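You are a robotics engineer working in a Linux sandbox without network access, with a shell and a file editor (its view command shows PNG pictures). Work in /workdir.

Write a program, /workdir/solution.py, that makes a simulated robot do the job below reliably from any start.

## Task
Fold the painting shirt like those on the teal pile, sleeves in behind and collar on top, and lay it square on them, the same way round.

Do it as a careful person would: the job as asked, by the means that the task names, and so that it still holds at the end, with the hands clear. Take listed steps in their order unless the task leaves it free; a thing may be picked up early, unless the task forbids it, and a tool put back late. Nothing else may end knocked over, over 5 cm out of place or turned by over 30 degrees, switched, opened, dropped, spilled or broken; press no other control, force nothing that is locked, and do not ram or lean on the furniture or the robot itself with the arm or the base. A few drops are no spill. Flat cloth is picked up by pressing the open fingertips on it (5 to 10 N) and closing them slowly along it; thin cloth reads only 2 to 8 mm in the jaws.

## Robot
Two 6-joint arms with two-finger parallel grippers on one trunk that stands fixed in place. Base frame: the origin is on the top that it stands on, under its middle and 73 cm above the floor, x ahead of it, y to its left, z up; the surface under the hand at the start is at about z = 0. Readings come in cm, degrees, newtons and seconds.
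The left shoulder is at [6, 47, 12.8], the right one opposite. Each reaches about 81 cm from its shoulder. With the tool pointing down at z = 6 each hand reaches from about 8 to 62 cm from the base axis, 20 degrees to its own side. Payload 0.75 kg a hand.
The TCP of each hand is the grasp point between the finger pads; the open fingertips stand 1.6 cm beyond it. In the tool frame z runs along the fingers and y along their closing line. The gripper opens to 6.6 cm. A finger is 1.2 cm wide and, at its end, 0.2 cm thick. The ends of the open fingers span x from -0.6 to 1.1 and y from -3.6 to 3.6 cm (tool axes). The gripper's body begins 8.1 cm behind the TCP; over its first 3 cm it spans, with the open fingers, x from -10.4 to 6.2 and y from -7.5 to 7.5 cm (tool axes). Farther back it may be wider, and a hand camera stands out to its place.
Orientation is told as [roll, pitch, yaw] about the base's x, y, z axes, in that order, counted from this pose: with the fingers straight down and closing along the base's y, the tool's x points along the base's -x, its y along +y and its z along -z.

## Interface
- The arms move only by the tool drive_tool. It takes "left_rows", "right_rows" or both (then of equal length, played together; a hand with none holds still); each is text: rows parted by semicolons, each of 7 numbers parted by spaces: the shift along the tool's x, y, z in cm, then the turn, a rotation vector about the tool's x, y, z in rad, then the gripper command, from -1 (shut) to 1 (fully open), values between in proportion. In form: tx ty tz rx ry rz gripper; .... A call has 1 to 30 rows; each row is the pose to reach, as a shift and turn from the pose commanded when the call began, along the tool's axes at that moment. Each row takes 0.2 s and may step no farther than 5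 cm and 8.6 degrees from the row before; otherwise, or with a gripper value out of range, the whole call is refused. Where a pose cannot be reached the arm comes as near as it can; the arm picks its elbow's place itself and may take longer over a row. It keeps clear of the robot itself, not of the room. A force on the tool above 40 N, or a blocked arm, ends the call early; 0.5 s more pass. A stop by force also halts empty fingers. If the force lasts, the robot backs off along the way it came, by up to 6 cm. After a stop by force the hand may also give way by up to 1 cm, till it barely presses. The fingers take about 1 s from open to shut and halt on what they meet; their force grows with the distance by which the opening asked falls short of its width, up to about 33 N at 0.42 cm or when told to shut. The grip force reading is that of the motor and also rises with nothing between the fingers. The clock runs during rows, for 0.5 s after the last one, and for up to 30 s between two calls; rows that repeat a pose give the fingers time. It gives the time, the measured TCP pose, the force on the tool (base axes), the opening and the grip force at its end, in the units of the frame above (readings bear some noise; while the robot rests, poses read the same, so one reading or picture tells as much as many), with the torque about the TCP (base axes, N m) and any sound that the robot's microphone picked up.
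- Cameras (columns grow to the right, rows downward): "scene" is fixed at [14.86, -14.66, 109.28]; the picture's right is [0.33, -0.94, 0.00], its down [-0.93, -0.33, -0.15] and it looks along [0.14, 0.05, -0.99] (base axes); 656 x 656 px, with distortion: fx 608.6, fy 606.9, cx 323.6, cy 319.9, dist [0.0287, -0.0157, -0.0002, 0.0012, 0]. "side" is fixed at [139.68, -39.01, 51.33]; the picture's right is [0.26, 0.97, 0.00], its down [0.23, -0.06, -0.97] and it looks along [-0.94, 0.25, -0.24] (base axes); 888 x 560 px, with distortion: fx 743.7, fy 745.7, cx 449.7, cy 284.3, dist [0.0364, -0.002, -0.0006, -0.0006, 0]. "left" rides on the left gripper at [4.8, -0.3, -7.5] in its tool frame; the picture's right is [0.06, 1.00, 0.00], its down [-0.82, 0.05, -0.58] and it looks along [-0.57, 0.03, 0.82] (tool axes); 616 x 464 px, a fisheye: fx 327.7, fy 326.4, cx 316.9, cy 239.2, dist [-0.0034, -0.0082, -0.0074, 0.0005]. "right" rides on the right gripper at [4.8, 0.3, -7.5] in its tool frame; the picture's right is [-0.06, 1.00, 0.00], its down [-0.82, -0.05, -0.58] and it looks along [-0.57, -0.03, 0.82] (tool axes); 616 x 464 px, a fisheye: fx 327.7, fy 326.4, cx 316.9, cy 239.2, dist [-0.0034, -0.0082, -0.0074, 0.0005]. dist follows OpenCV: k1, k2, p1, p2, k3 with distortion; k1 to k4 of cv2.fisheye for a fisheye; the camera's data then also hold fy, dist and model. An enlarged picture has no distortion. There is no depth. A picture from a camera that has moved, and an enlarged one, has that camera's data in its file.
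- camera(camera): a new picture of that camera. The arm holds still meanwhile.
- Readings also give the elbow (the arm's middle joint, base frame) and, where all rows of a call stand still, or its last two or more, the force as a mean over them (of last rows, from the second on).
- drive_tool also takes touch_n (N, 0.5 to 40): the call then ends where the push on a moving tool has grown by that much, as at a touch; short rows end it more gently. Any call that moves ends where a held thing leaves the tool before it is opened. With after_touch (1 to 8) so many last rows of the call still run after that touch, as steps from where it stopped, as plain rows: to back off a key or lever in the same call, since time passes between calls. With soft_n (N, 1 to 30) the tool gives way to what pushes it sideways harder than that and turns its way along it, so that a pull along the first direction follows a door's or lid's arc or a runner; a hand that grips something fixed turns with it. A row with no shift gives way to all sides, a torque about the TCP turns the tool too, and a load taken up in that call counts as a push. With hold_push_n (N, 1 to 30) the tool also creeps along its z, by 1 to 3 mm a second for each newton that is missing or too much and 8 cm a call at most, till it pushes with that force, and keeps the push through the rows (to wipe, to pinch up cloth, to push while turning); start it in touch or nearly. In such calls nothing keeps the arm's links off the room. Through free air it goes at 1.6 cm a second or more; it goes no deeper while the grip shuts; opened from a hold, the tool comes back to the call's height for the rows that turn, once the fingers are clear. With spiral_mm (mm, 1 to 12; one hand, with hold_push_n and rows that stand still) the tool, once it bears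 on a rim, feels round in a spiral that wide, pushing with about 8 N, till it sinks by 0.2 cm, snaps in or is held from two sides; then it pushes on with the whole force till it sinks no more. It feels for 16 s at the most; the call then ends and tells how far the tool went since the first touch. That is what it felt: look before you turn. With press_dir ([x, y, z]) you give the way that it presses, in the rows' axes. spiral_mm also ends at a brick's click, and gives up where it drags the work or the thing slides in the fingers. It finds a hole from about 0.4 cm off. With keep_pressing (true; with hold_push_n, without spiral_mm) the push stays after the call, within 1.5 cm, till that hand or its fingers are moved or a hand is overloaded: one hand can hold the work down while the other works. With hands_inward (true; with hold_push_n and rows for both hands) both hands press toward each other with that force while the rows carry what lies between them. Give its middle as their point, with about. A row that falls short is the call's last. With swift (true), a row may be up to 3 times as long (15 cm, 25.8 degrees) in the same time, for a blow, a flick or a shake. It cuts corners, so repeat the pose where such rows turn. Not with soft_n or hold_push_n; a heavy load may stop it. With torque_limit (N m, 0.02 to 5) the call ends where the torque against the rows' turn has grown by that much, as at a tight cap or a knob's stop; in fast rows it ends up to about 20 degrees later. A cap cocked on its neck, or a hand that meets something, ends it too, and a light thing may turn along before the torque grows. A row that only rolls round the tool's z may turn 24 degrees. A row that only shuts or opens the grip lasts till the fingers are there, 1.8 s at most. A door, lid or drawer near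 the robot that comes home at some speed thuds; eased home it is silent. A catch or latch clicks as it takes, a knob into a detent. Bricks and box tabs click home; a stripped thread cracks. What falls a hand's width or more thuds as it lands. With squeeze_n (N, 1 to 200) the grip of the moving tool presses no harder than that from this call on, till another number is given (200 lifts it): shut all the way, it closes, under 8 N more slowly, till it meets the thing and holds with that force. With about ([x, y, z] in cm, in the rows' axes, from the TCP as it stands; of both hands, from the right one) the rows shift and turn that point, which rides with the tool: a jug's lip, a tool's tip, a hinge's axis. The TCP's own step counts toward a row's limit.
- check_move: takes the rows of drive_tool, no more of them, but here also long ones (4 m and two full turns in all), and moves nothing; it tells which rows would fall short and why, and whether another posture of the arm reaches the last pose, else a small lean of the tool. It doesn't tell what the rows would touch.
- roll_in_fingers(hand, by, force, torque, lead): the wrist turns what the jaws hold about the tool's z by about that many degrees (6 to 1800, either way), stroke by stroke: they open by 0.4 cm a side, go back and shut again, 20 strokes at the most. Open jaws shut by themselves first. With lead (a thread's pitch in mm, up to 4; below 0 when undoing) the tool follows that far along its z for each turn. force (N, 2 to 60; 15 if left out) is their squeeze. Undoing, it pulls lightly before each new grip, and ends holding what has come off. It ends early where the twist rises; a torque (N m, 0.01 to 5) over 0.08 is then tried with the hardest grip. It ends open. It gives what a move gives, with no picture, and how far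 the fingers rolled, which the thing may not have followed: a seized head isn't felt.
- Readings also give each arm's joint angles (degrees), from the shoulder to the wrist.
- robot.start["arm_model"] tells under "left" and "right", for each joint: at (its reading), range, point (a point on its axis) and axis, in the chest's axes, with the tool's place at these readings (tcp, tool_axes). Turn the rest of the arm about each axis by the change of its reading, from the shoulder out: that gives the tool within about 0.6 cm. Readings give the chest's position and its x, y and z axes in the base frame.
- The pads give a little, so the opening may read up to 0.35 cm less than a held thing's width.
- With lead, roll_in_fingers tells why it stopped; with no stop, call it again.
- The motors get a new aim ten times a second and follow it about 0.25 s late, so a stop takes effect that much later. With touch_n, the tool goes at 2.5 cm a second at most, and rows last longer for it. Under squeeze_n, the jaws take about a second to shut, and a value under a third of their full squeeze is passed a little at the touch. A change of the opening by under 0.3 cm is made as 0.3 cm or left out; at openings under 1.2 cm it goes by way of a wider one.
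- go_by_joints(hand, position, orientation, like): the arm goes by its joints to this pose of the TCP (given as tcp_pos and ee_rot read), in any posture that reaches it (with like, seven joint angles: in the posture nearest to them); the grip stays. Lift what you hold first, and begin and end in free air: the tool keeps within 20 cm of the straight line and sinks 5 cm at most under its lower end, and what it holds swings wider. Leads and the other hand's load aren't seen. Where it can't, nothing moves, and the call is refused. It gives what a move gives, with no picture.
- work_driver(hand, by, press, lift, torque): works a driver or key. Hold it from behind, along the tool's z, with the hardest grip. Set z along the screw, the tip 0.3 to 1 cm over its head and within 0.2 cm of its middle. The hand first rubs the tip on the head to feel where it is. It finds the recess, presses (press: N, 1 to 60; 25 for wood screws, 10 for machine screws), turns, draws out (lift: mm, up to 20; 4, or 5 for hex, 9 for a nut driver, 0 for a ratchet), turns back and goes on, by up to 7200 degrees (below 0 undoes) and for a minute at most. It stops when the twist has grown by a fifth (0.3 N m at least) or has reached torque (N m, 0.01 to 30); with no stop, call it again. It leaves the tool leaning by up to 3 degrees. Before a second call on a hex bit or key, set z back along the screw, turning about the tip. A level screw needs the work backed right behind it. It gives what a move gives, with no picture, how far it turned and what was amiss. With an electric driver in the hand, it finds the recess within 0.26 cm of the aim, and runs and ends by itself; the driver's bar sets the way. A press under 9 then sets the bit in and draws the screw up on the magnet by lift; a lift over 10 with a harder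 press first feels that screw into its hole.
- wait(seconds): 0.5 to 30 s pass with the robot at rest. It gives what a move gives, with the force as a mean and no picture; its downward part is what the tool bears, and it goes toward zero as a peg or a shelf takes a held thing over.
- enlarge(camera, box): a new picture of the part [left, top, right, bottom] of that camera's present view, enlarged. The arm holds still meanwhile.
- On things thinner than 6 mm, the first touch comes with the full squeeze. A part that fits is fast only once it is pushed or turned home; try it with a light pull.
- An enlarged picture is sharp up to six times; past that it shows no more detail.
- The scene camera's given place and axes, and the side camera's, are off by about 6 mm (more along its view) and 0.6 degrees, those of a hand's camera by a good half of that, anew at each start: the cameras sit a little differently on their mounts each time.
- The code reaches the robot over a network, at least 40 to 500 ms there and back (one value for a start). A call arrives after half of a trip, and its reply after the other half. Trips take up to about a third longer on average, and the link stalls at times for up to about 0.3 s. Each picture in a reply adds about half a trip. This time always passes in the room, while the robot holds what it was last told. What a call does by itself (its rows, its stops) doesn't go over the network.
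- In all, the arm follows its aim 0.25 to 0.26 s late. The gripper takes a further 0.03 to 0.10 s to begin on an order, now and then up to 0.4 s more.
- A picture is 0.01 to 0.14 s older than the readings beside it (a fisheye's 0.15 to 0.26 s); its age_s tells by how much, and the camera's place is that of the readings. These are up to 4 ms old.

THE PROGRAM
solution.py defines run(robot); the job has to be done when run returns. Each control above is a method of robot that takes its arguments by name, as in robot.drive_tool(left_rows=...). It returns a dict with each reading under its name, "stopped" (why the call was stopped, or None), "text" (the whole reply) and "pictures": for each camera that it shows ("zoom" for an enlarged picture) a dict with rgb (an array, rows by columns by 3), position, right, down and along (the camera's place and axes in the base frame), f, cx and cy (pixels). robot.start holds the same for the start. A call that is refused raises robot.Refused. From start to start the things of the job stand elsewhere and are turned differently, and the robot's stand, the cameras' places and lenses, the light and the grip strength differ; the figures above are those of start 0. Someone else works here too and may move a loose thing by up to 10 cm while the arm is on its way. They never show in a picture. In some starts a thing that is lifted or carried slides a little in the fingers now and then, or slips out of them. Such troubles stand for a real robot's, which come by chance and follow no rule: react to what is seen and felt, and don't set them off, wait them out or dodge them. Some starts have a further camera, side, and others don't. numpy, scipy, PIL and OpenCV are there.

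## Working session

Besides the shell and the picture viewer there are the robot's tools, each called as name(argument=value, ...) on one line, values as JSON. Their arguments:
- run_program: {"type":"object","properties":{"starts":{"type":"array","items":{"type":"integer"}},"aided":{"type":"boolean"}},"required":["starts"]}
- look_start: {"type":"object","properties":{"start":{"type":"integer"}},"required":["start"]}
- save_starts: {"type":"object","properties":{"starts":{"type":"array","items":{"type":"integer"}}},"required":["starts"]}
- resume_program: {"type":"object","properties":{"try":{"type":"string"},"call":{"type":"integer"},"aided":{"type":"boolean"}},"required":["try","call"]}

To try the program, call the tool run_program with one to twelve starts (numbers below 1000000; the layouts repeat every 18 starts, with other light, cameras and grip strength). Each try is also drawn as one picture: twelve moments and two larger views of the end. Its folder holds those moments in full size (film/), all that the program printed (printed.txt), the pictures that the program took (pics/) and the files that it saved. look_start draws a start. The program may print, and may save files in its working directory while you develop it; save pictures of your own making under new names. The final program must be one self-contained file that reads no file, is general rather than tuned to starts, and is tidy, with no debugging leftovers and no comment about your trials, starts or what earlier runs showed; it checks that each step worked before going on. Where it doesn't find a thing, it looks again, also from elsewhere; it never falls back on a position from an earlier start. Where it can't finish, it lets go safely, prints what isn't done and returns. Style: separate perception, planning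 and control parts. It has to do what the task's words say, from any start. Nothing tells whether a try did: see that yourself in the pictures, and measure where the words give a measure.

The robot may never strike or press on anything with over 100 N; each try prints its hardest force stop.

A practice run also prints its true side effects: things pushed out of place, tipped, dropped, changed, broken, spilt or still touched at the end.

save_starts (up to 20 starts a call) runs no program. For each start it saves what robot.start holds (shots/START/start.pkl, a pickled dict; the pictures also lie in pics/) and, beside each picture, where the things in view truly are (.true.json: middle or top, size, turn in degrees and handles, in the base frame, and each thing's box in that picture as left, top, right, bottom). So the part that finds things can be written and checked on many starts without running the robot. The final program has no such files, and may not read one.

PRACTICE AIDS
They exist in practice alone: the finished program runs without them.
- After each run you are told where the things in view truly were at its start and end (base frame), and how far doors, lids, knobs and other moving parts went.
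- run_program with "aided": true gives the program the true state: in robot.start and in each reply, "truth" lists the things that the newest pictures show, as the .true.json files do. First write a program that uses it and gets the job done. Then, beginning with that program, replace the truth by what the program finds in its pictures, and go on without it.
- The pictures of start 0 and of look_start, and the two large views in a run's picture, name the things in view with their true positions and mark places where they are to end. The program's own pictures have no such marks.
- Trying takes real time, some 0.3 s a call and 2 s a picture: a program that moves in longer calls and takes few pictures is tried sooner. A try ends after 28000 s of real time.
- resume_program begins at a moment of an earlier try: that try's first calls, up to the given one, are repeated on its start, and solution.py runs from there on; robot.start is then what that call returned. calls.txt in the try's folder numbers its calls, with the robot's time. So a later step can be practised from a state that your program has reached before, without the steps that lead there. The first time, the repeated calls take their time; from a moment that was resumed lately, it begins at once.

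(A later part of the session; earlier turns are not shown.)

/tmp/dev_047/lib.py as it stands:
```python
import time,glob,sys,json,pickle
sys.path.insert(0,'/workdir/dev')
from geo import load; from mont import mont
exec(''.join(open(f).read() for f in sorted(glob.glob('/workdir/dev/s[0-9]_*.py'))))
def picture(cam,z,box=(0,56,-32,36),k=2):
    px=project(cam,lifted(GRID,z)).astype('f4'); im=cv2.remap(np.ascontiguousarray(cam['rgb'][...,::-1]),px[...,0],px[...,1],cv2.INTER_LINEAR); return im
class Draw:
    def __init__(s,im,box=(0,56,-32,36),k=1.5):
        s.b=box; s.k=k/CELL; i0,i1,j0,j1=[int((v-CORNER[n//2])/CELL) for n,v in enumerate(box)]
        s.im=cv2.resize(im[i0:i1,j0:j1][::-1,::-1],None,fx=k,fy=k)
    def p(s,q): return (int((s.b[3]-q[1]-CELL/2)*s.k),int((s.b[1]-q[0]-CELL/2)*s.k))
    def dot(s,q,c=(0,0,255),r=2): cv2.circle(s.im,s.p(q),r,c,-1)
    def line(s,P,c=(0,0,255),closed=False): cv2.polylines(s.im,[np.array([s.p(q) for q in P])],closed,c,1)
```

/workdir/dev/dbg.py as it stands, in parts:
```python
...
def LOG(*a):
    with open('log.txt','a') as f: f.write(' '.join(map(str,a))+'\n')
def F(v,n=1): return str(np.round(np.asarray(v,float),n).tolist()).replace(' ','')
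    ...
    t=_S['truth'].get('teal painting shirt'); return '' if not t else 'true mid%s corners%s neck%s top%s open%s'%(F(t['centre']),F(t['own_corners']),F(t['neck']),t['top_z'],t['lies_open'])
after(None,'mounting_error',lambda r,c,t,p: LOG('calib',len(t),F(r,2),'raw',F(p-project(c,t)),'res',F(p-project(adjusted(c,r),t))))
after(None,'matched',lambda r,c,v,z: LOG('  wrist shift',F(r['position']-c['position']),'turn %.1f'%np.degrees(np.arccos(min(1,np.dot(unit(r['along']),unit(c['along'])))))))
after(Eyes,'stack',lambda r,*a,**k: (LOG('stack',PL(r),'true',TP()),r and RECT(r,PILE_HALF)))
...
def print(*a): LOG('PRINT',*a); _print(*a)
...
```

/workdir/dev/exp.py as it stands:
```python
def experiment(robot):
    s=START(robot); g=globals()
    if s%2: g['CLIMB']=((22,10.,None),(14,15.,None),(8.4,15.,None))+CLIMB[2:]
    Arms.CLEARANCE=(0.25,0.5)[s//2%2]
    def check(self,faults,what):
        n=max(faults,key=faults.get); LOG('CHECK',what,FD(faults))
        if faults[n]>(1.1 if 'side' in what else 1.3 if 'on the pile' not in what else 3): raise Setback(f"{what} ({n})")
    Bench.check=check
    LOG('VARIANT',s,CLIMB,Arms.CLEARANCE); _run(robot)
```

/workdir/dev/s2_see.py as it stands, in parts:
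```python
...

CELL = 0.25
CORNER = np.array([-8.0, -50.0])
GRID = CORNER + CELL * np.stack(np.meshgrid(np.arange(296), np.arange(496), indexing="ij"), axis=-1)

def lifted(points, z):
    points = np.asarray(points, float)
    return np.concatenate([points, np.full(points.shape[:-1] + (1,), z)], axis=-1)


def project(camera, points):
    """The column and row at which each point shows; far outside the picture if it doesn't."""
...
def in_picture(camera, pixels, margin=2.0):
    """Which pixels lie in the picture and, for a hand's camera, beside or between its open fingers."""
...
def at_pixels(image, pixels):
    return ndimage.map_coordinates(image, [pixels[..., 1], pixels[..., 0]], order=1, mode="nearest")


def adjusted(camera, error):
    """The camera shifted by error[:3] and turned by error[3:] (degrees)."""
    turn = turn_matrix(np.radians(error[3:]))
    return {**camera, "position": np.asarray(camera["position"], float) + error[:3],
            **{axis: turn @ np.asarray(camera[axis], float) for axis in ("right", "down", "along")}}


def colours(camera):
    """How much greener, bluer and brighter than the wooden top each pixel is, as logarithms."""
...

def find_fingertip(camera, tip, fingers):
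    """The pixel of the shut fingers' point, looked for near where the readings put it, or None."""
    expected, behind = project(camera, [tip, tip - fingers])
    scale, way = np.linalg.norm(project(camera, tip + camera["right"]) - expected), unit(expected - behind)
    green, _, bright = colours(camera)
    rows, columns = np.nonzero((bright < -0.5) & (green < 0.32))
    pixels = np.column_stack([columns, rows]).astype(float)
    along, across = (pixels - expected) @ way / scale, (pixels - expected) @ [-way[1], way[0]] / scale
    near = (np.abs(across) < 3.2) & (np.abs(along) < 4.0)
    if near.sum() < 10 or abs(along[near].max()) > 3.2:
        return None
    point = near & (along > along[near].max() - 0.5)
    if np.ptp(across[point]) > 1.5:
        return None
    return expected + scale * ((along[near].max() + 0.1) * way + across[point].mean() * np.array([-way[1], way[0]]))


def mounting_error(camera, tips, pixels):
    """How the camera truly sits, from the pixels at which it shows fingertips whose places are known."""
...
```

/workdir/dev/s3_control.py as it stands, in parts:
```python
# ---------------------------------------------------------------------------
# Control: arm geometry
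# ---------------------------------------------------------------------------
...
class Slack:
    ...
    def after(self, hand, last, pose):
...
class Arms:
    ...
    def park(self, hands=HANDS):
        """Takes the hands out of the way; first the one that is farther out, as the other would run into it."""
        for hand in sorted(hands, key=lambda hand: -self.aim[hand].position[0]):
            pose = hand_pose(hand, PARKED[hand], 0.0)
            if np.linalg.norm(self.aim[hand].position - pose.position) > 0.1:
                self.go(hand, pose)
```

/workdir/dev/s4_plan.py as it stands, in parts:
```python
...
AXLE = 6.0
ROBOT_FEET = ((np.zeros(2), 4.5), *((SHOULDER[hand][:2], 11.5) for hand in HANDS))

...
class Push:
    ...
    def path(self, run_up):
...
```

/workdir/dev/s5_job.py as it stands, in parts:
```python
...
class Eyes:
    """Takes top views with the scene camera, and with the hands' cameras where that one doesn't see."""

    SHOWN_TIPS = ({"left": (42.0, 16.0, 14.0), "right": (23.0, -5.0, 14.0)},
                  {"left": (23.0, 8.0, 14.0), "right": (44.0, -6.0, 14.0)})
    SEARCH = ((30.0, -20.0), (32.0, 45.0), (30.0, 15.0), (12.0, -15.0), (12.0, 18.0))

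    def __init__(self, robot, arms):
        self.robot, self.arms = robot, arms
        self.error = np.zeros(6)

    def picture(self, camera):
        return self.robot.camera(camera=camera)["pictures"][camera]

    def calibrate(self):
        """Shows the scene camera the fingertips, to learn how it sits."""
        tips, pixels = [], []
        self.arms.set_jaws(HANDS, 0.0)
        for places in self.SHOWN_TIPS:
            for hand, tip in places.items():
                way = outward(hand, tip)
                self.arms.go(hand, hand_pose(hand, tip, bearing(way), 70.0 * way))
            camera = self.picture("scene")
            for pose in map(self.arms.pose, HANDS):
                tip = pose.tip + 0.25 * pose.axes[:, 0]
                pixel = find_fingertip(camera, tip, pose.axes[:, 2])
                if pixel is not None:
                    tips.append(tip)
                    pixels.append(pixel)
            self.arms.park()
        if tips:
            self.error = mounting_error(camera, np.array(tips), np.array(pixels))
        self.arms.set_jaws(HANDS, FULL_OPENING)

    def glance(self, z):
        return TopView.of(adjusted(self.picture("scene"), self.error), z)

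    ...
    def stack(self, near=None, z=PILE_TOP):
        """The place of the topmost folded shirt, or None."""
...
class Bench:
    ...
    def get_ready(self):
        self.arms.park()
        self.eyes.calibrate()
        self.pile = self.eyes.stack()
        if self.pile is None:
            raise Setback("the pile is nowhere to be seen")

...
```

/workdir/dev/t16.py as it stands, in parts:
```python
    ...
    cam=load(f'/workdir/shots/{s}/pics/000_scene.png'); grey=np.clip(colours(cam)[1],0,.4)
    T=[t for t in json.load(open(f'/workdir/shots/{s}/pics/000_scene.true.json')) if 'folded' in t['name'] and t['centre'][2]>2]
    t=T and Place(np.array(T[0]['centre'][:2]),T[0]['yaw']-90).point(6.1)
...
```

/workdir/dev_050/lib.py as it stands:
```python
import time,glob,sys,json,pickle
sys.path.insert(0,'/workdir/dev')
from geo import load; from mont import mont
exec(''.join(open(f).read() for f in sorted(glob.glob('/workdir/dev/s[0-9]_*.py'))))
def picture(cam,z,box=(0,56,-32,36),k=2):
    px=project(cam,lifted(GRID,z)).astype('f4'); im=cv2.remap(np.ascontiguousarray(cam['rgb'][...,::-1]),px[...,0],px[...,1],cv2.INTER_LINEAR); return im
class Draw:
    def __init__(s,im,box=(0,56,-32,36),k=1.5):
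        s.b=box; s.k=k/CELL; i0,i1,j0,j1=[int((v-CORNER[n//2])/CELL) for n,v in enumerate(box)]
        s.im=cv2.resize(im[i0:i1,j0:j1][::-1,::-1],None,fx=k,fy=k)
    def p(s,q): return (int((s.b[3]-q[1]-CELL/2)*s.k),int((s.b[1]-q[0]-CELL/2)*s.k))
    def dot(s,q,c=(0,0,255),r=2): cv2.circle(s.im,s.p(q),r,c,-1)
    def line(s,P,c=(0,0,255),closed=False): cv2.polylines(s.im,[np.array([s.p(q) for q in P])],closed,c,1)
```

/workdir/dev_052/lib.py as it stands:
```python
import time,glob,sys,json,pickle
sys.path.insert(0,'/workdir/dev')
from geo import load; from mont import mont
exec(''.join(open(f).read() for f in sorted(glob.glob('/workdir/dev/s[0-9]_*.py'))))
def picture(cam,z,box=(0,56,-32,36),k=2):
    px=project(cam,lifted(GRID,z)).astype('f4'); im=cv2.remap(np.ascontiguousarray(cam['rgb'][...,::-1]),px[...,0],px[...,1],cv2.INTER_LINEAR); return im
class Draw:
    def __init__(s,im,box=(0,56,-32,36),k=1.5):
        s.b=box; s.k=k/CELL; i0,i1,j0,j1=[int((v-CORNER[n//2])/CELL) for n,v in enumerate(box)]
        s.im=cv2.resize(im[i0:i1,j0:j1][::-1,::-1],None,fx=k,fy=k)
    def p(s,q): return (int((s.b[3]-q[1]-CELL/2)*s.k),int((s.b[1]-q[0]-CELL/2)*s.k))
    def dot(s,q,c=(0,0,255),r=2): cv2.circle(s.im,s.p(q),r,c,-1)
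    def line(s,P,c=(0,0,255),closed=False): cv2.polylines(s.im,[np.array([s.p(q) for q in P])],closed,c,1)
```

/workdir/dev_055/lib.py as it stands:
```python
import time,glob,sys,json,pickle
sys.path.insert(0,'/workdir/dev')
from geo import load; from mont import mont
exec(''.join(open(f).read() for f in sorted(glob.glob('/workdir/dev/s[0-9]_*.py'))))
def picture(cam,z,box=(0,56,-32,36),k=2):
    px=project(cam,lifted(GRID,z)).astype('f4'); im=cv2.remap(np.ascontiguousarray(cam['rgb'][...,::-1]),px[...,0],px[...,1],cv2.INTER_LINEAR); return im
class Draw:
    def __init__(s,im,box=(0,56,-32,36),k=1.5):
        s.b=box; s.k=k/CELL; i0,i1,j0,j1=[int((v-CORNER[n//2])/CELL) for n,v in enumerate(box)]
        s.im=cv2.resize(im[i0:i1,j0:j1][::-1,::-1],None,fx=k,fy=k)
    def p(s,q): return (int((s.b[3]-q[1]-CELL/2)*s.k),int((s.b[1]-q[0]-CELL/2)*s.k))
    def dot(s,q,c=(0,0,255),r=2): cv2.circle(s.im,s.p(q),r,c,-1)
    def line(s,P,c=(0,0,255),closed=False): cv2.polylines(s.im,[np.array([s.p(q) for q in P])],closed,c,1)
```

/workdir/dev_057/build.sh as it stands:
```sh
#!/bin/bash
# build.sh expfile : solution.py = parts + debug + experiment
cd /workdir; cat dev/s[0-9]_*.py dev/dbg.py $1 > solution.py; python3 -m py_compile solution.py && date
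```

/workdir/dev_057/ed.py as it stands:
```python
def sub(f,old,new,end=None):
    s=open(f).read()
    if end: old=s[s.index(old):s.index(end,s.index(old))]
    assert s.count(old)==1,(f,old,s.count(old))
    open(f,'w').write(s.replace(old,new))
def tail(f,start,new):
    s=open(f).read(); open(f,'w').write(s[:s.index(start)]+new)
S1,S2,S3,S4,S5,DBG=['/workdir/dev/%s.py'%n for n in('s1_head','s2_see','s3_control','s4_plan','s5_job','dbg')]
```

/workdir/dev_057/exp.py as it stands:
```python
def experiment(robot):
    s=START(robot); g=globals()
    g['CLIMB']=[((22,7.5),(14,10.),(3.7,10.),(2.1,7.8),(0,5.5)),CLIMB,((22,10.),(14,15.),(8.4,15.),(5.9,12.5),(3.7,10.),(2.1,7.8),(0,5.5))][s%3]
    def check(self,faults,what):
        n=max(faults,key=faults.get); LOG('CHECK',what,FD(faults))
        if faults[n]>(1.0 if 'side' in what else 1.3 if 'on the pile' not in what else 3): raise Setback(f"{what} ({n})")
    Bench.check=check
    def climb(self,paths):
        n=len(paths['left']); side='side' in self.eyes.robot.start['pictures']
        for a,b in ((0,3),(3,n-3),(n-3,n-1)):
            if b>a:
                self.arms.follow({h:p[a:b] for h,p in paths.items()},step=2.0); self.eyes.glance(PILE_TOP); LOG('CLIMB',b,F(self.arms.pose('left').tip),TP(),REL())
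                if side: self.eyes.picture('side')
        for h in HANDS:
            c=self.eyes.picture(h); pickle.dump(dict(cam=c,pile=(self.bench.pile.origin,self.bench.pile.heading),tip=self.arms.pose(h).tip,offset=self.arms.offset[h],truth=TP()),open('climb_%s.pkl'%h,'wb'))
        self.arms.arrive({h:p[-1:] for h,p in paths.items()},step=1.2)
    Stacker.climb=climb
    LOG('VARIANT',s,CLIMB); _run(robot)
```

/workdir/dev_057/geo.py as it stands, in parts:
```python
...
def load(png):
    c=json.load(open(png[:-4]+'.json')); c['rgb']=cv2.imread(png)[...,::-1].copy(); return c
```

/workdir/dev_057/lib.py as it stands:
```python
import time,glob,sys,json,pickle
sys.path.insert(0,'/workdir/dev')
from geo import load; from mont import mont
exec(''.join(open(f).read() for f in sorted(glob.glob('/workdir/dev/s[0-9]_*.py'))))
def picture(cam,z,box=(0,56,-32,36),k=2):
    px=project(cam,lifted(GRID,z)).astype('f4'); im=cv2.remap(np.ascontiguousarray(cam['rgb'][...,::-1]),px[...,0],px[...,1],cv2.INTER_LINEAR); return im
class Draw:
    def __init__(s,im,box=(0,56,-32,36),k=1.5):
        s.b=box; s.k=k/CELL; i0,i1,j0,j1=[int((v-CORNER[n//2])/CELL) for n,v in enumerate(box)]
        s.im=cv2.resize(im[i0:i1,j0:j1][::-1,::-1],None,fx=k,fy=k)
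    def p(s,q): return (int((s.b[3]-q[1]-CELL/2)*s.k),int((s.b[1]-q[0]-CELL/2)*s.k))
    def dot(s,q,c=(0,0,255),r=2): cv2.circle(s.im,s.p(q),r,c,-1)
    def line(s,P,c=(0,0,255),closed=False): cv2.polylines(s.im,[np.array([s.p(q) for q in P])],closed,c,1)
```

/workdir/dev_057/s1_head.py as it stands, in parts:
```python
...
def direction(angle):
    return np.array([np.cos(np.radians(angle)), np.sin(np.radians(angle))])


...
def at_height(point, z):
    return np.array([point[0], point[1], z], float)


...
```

```bash
cd /workdir/dev; sed -i "s/true.json')) if/true.json'))['things'] if/" t16.py; python3 t16.py
```

```text
none 29 [-0.12 -0.15  0.    0.    0.  ] [1.02 0.82 0.   0.   0.  ] min c 0.00 [2.37 1.69]
(5.2, 100) 28 [-0.39 -0.21  0.33  0.18  0.01] [0.44 0.48 0.03 0.93 0.73] min c 0.25 [1.51 1.17]
(5.4, 100) 28 [-0.15 -0.18  0.32 -0.07  0.  ] [0.41 0.45 0.03 0.94 0.74] min c 0.26 [1.16 1.14]
(5.6, 100) 28 [ 0.1  -0.11  0.27 -0.3  -0.05] [0.42 0.45 0.04 0.93 0.73] min c 0.21 [1.03 1.06]
(5.2, 175) 28 [-0.38 -0.2   0.28  0.16  0.  ] [0.44 0.48 0.03 0.93 0.74] min c 0.23 [1.41 1.17]
(5.4, 175) 28 [-0.26 -0.18  0.25  0.05 -0.01] [0.43 0.45 0.03 0.94 0.76] min c 0.19 [1.28 1.15]
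[0.1 0.1 0.1 0.  0.  0.  0.1 0.1 0.1 0.  0.1 0.  0.  0.  0.1 0.1 0.1 0.
 0.  0.  0.1 0.1 0.  0.1 0.  0.1 0.1 0.  0.  0.1 0.  0.  0.  0.1 0.1 0.1
 0.1 0. ]
```

```bash
cd /workdir; cat > /tmp/e.py <<'E'
import sys; sys.path.insert(0,'/workdir/dev')
from ed import *
sub(S2,'def find_fingertip(','''def mounting_error(camera):
    """How the scene camera truly sits, as far as the grey, round foot of the mast at the origin tells."""
    steps = np.arange(-4.0, 4.01, 0.1)
    middles = np.stack(np.meshgrid(steps, steps), axis=-1).reshape(-1, 1, 2)
    rim, grey = direction(np.arange(-100.0, 101.0, 5.0)).T, np.clip(colours(camera)[1], 0.0, 0.4)
    inner, outer = (project(camera, lifted(middles + (MAST_FOOT + off) * rim, 0.5)) for off in (-0.3, 0.3))
    contrast = np.mean((at_pixels(grey, inner) - at_pixels(grey, outer)) * in_picture(camera, outer), axis=1)
    if contrast.max() < 0.12:
        return np.zeros(6)
    pixel = project(camera, at_height(middles[np.argmax(contrast), 0], 0.5))

    def misfit(error):
        return np.append(project(adjusted(camera, error), [0.0, 0.0, 0.5]) - pixel, error / [0.5, 0.5, 0.8, 0.5, 0.5, 0.5])

    return optimize.least_squares(misfit, np.zeros(6)).x


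''','# ---------------------------------------------------------------------------\n# Perception: the pile')
sub(S2,'CELL = 0.25\n','CELL = 0.25\nMAST_FOOT = 5.4\n')
sub(S4,'(np.zeros(2), 4.5)','(np.zeros(2), MAST_FOOT)')
sub(S5,'    SHOWN_TIPS = ','','    SEARCH =')
sub(S5,'    def calibrate(self)','''    def calibrate(self):
        self.arms.park()
        self.error = mounting_error(self.picture("scene"))

''','    def glance(')
sub(S5,'        self.arms.park()\n        self.eyes.calibrate()\n','        self.eyes.calibrate()\n')
sub(DBG,"after(None,'mounting_error'","after(None,'mounting_error',lambda r,c: LOG('calib 1',F(r,2)))\n","after(None,'matched'")
E
python3 /tmp/e.py; dev/build.sh dev/exp.py && N=150 python3 dev/smoke.py | tail -4; python3 dev/t8.py | tail -4; cd dev; python3 - <<'E'
from lib import *
for s in (0,6,25,32): print(mounting_error(load(f'/workdir/shots/{s}/pics/000_scene.png')).round(2))
E
```

```text
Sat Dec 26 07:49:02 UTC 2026

PRINT EXC KeyboardInterrupt()
END #182 real 3
EXC KeyboardInterrupt()
Place(origin=array([38.88289188,  2.74562904]), heading=np.float64(28.02965027086919))
climb None
undo SETBACK there is no way to slide the pile
Place(origin=array([38.88289188,  2.74562904]), heading=np.float64(28.02965027086919)) Place(origin=array([30.6961899 , 37.96205157]), heading=np.float64(-1.0925040826237762))
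[ 0.07 -0.32 -0.14 -0.62 -0.15  0.06]
[-0.    0.13 -0.04  0.27  0.   -0.04]
[-0.   -0.31 -0.08 -0.59  0.    0.06]
[ 0.52  0.06 -0.06  0.12 -0.97  0.02]
```

run_program(starts=[12,13,14,15,16,17,18,19,20,21,22,23], aided=true)

```text
start 12: the program ran to its end; ended at 407 s after 242 calls; force stops 0; side effects: none; picture: runs/058_start12/film.png
truly, at the start (base frame, cm): teal painting shirt middle [28.2, 23.0, 3.2], its own corners (two of the hem, then the upper outer ends) [[20.3, 23.6, 0.1], [27.6, 23.4, 0.1], [31.7, 12.5, 0.1], [23.9, 31.4, 0.1]], the middle of its top edge [36.2, 19.6, 0.5], 21% lying open; folded teal shirt middle [33.6, 43.0, 3.1], turned 65.0 degrees; folded teal shirt middle [32.7, 42.5, 1.0], turned 63.0 degrees
truly, at the end (base frame, cm): teal painting shirt middle [34.5, 41.3, 5.3], its own corners (two of the hem, then the upper outer ends) [[25.2, 39.5, 5.1], [28.9, 49.1, 5.0], [32.1, 45.2, 4.7], [31.7, 42.8, 6.4]], the middle of its top edge [23.7, 45.2, 3.9], 30% lying open; folded teal shirt middle [34.8, 41.3, 3.1], turned 74.0 degrees; folded teal shirt middle [33.8, 41.5, 1.0], turned 73.0 degrees

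start 13: the program ran to its end; ended at 537 s after 262 calls; force stops 0; side effects: none; picture: runs/058_start13/film.png
truly, at the start (base frame, cm): teal painting shirt middle [21.2, 13.4, 3.2], its own corners (two of the hem, then the upper outer ends) [[13.4, 11.9, 0.1], [20.5, 13.6, 0.1], [27.3, 4.2, 0.1], [14.8, 20.3, 0.1]], the middle of its top edge [29.8, 12.2, 0.5], 20% lying open; folded teal shirt middle [30.4, 40.1, 3.1], turned 82.0 degrees; folded teal shirt middle [29.4, 40.5, 1.0], turned 79.0 degrees
truly, at the end (base frame, cm): teal painting shirt middle [32.2, 40.0, 5.3], its own corners (two of the hem, then the upper outer ends) [[23.5, 34.9, 5.1], [23.5, 45.5, 5.6], [28.7, 40.1, 4.7], [32.5, 34.1, 5.3]], the middle of its top edge [20.9, 39.9, 4.1], 31% lying open; folded teal shirt middle [32.4, 40.1, 3.1], turned 86.0 degrees; folded teal shirt middle [31.2, 39.1, 1.0], turned 86.0 degrees

start 14: the program ran to its end; ended at 587 s after 305 calls; force stops 0; side effects: none; picture: runs/058_start14/film.png
truly, at the start (base frame, cm): teal painting shirt middle [30.6, 12.6, 3.2], its own corners (two of the hem, then the upper outer ends) [[22.9, 14.4, 0.1], [30.1, 13.1, 0.1], [32.7, 1.8, 0.1], [27.5, 21.5, 0.1]], the middle of its top edge [38.1, 8.1, 0.5], 21% lying open; folded teal shirt middle [34.8, 39.1, 3.1], turned 104.0 degrees; folded teal shirt middle [33.8, 37.8, 1.0], turned 101.0 degrees
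truly, at the end (base frame, cm): teal painting shirt middle [34.5, 39.3, 5.3], its own corners (two of the hem, then the upper outer ends) [[26.7, 32.8, 5.1], [23.9, 41.8, 5.1], [30.4, 43.7, 5.1], [34.9, 37.8, 4.9]], the middle of its top edge [24.1, 37.1, 5.0], 28% lying open; folded teal shirt middle [35.0, 38.5, 3.1], turned 101.0 degrees; folded teal shirt middle [34.7, 36.4, 1.0], turned 88.0 degrees

start 15: the program ran to its end; ended at 490 s after 283 calls; force stops 0; side effects: none; picture: runs/058_start15/film.png
truly, at the start (base frame, cm): teal painting shirt middle [32.7, 15.9, 3.2], its own corners (two of the hem, then the upper outer ends) [[24.8, 16.4, 0.1], [32.1, 16.3, 0.1], [36.4, 5.5, 0.1], [28.2, 24.2, 0.1]], the middle of its top edge [40.8, 12.6, 0.5], 21% lying open; folded teal shirt middle [34.2, 38.3, 3.1], turned 68.0 degrees; folded teal shirt middle [33.3, 37.8, 1.0], turned 65.0 degrees
truly, at the end (base frame, cm): teal painting shirt middle [33.9, 35.7, 5.2], its own corners (two of the hem, then the upper outer ends) [[23.4, 34.7, 5.1], [26.9, 44.8, 4.9], [30.2, 36.5, 4.6], [36.0, 35.8, 5.6]], the middle of its top edge [23.0, 38.1, 4.4], 29% lying open; folded teal shirt middle [33.9, 37.2, 3.1], turned 69.0 degrees; folded teal shirt middle [33.1, 35.7, 1.0], turned 67.0 degrees

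start 16: the program ran to its end; ended at 997 s after 516 calls; force stops 1, the hardest at 40 N; side effects: none; picture: runs/058_start16/film.png
truly, at the start (base frame, cm): teal painting shirt middle [16.4, 21.5, 3.2], its own corners (two of the hem, then the upper outer ends) [[8.6, 20.2, 0.1], [15.7, 21.8, 0.1], [22.3, 12.1, 0.1], [10.2, 28.6, 0.1]], the middle of its top edge [25.0, 20.0, 0.5], 21% lying open; folded teal shirt middle [31.2, 40.7, 3.1], turned 94.0 degrees; folded teal shirt middle [30.0, 40.1, 1.0], turned 91.0 degrees
truly, at the end (base frame, cm): teal painting shirt middle [27.0, 1.9, 0.7], its own corners (two of the hem, then the upper outer ends) [[48.9, 9.0, 2.2], [49.1, 0.3, 1.5], [14.9, 4.2, 1.6], [16.5, -2.9, 1.2]], the middle of its top edge [7.6, 0.0, 0.2], 55% lying open; folded teal shirt middle [32.6, 39.7, 3.1], turned 100.0 degrees; folded teal shirt middle [31.5, 38.9, 1.0], turned 101.0 degrees
Pushing anew: stopped in row 19 (left hand): the force on the tool passed its limit at 40 N (the readings are from after the stop); the commanded pose is now the measured one
Drawing anew: the jaws took too little cloth
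Drawing anew: the jaws took too little cloth
Drawing anew: the jaws took too little cloth
Drawing anew: the jaws took too little cloth
This attempt has failed: the shirt can't be drawn onto the pile
Spreading anew: the left hand can't reach [ 5.7 -8.   0. ]
Spreading anew: the left hand can't reach [ 5.8 -7.9  0. ]
Spreading anew: the left hand can't reach [7.9 6.1 0. ]
Spreading anew: the left hand can't reach [7.9 6.  0. ]
EXC KeyboardInterrupt()

start 17: the program ran to its end; ended at 492 s after 277 calls; force stops 1, the hardest at 40 N; side effects: none; picture: runs/058_start17/film.png
truly, at the start (base frame, cm): teal painting shirt middle [24.3, 17.4, 3.2], its own corners (two of the hem, then the upper outer ends) [[16.4, 16.9, 0.1], [23.6, 17.8, 0.1], [29.3, 7.6, 0.1], [18.7, 25.1, 0.1]], the middle of its top edge [32.7, 15.3, 0.5], 20% lying open; folded teal shirt middle [35.6, 45.5, 3.1], turned 89.0 degrees; folded teal shirt middle [34.6, 45.3, 1.0], turned 86.0 degrees
truly, at the end (base frame, cm): teal painting shirt middle [35.0, 43.4, 5.5], its own corners (two of the hem, then the upper outer ends) [[26.6, 37.6, 5.5], [24.3, 45.5, 5.2], [33.8, 43.8, 5.6], [34.1, 35.8, 5.6]], the middle of its top edge [24.1, 42.0, 4.8], 28% lying open; folded teal shirt middle [35.6, 43.8, 3.1], turned 98.0 degrees; folded teal shirt middle [34.7, 42.9, 1.0], turned 98.0 degrees; scented lotus leaflet middle [9.3, 84.8, 8.3], turned 90.0 degrees
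Pushing anew: stopped in row 26 (left hand): the force on the tool passed its limit at 40 N (the readings are from after the stop); the commanded pose is now the measured one

start 18: the program ran to its end; ended at 637 s after 309 calls; force stops 0; side effects: none; picture: runs/058_start18/film.png
truly, at the start (base frame, cm): teal painting shirt middle [31.2, 23.9, 3.2], its own corners (two of the hem, then the upper outer ends) [[23.6, 21.7, 0.1], [30.5, 24.1, 0.1], [38.2, 15.3, 0.1], [24.2, 30.2, 0.1]], the middle of its top edge [39.9, 23.5, 0.5], 20% lying open; folded teal shirt middle [34.0, 47.7, 3.1], turned 104.0 degrees; folded teal shirt middle [33.0, 46.5, 1.0], turned 101.0 degrees
truly, at the end (base frame, cm): teal painting shirt middle [31.7, 48.9, 5.3], its own corners (two of the hem, then the upper outer ends) [[22.7, 45.3, 5.2], [22.6, 51.9, 4.8], [25.0, 52.5, 5.1], [35.9, 43.4, 6.3]], the middle of its top edge [21.2, 46.4, 4.4], 27% lying open; folded teal shirt middle [34.0, 46.8, 3.1], turned 96.0 degrees; folded teal shirt middle [33.8, 44.0, 1.0], turned 88.0 degrees
Spreading anew: the jaws took too little cloth
Once more: the jaws took too little cloth

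start 19: the program ran to its end; ended at 394 s after 238 calls; force stops 0; side effects: none; picture: runs/058_start19/film.png
truly, at the start (base frame, cm): teal painting shirt middle [30.0, 26.1, 3.2], its own corners (two of the hem, then the upper outer ends) [[22.1, 25.6, 0.1], [29.3, 26.5, 0.1], [35.0, 16.3, 0.1], [24.4, 33.8, 0.1]], the middle of its top edge [38.4, 23.9, 0.5], 20% lying open; folded teal shirt middle [30.8, 48.1, 3.1], turned 82.0 degrees; folded teal shirt middle [29.8, 48.5, 1.0], turned 79.0 degrees
truly, at the end (base frame, cm): teal painting shirt middle [32.4, 49.9, 5.2], its own corners (two of the hem, then the upper outer ends) [[23.6, 50.5, 5.2], [29.4, 61.3, 4.2], [29.7, 56.4, 5.5], [32.0, 49.7, 4.6]], the middle of its top edge [21.5, 52.7, 4.2], 29% lying open; folded teal shirt middle [31.5, 47.3, 3.1], turned 67.0 degrees; folded teal shirt middle [30.3, 45.1, 1.0], turned 66.0 degrees

start 20: the program ran to its end; ended at 960 s after 465 calls; force stops 0; side effects: none; picture: runs/058_start20/film.png
truly, at the start (base frame, cm): teal painting shirt middle [16.0, 6.2, 3.2], its own corners (two of the hem, then the upper outer ends) [[8.3, 4.5, 0.1], [15.3, 6.4, 0.1], [22.5, -2.8, 0.1], [9.4, 12.9, 0.1]], the middle of its top edge [24.7, 5.3, 0.5], 20% lying open; folded teal shirt middle [31.0, 43.1, 3.1], turned 78.0 degrees; folded teal shirt middle [30.0, 43.3, 1.0], turned 75.0 degrees
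truly, at the end (base frame, cm): teal painting shirt middle [29.9, 43.3, 5.3], its own corners (two of the hem, then the upper outer ends) [[21.6, 42.5, 4.8], [22.6, 47.6, 4.9], [24.3, 48.6, 5.3], [26.0, 39.3, 5.2]], the middle of its top edge [18.5, 43.8, 3.8], 28% lying open; folded teal shirt middle [30.6, 43.6, 3.1], turned 77.0 degrees; folded teal shirt middle [29.8, 43.9, 1.0], turned 80.0 degrees
Once more: the jaws took too little cloth
Once more: the jaws took too little cloth
Once more: the jaws took too little cloth
This attempt has failed: the jaws don't hold the cloth
Spreading anew: the jaws took too little cloth

start 21: the program ran to its end; ended at 422 s after 247 calls; force stops 0; side effects: none; picture: runs/058_start21/film.png
truly, at the start (base frame, cm): teal painting shirt middle [25.5, 18.0, 3.2], its own corners (two of the hem, then the upper outer ends) [[17.6, 19.1, 0.1], [24.9, 18.4, 0.1], [28.4, 7.3, 0.1], [21.6, 26.6, 0.1]], the middle of its top edge [33.2, 14.1, 0.5], 21% lying open; folded teal shirt middle [39.3, 34.9, 3.1], turned 84.0 degrees; folded teal shirt middle [38.3, 35.2, 1.0], turned 81.0 degrees
truly, at the end (base frame, cm): teal painting shirt middle [39.0, 35.7, 5.3], its own corners (two of the hem, then the upper outer ends) [[30.9, 34.8, 4.7], [31.0, 40.9, 5.0], [38.5, 41.4, 5.2], [36.5, 34.3, 5.3]], the middle of its top edge [28.0, 36.9, 3.5], 28% lying open; folded teal shirt middle [39.7, 35.1, 3.1], turned 78.0 degrees; folded teal shirt middle [39.2, 34.8, 1.0], turned 78.0 degrees

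start 22: the program ran to its end; ended at 768 s after 464 calls; force stops 0; side effects: none; picture: runs/058_start22/film.png
truly, at the start (base frame, cm): teal painting shirt middle [21.5, 17.4, 3.2], its own corners (two of the hem, then the upper outer ends) [[13.6, 17.7, 0.1], [20.9, 17.8, 0.1], [25.4, 7.1, 0.1], [16.8, 25.6, 0.1]], the middle of its top edge [29.6, 14.3, 0.5], 20% lying open; folded teal shirt middle [31.0, 38.4, 3.1], turned 88.0 degrees; folded teal shirt middle [30.0, 38.3, 1.0], turned 85.0 degrees
truly, at the end (base frame, cm): teal painting shirt middle [29.1, 39.7, 5.3], its own corners (two of the hem, then the upper outer ends) [[19.9, 41.6, 5.1], [20.9, 46.5, 5.1], [25.0, 42.4, 4.8], [27.9, 34.4, 5.1]], the middle of its top edge [18.8, 41.6, 4.9], 28% lying open; folded teal shirt middle [29.8, 38.1, 3.1], turned 74.0 degrees; folded teal shirt middle [28.7, 35.8, 1.0], turned 71.0 degrees
This attempt has failed: the first side isn't folded well (uneven)

start 23: the program ran to its end; ended at 501 s after 278 calls; force stops 0; side effects: none; picture: runs/058_start23/film.png
truly, at the start (base frame, cm): teal painting shirt middle [32.0, 9.0, 3.2], its own corners (two of the hem, then the upper outer ends) [[24.1, 8.9, 0.1], [31.4, 9.4, 0.1], [36.6, -1.0, 0.1], [26.8, 16.9, 0.1]], the middle of its top edge [40.3, 6.4, 0.5], 20% lying open; folded teal shirt middle [28.5, 34.7, 3.1], turned 80.0 degrees; folded teal shirt middle [27.5, 35.0, 1.0], turned 77.0 degrees
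truly, at the end (base frame, cm): teal painting shirt middle [30.4, 34.0, 5.4], its own corners (two of the hem, then the upper outer ends) [[20.9, 33.0, 5.1], [22.0, 39.9, 5.5], [28.0, 37.5, 5.8], [32.9, 34.4, 5.4]], the middle of its top edge [19.5, 34.1, 4.3], 27% lying open; folded teal shirt middle [30.4, 32.7, 3.1], turned 83.0 degrees; folded teal shirt middle [29.5, 33.6, 1.0], turned 78.0 degrees
```

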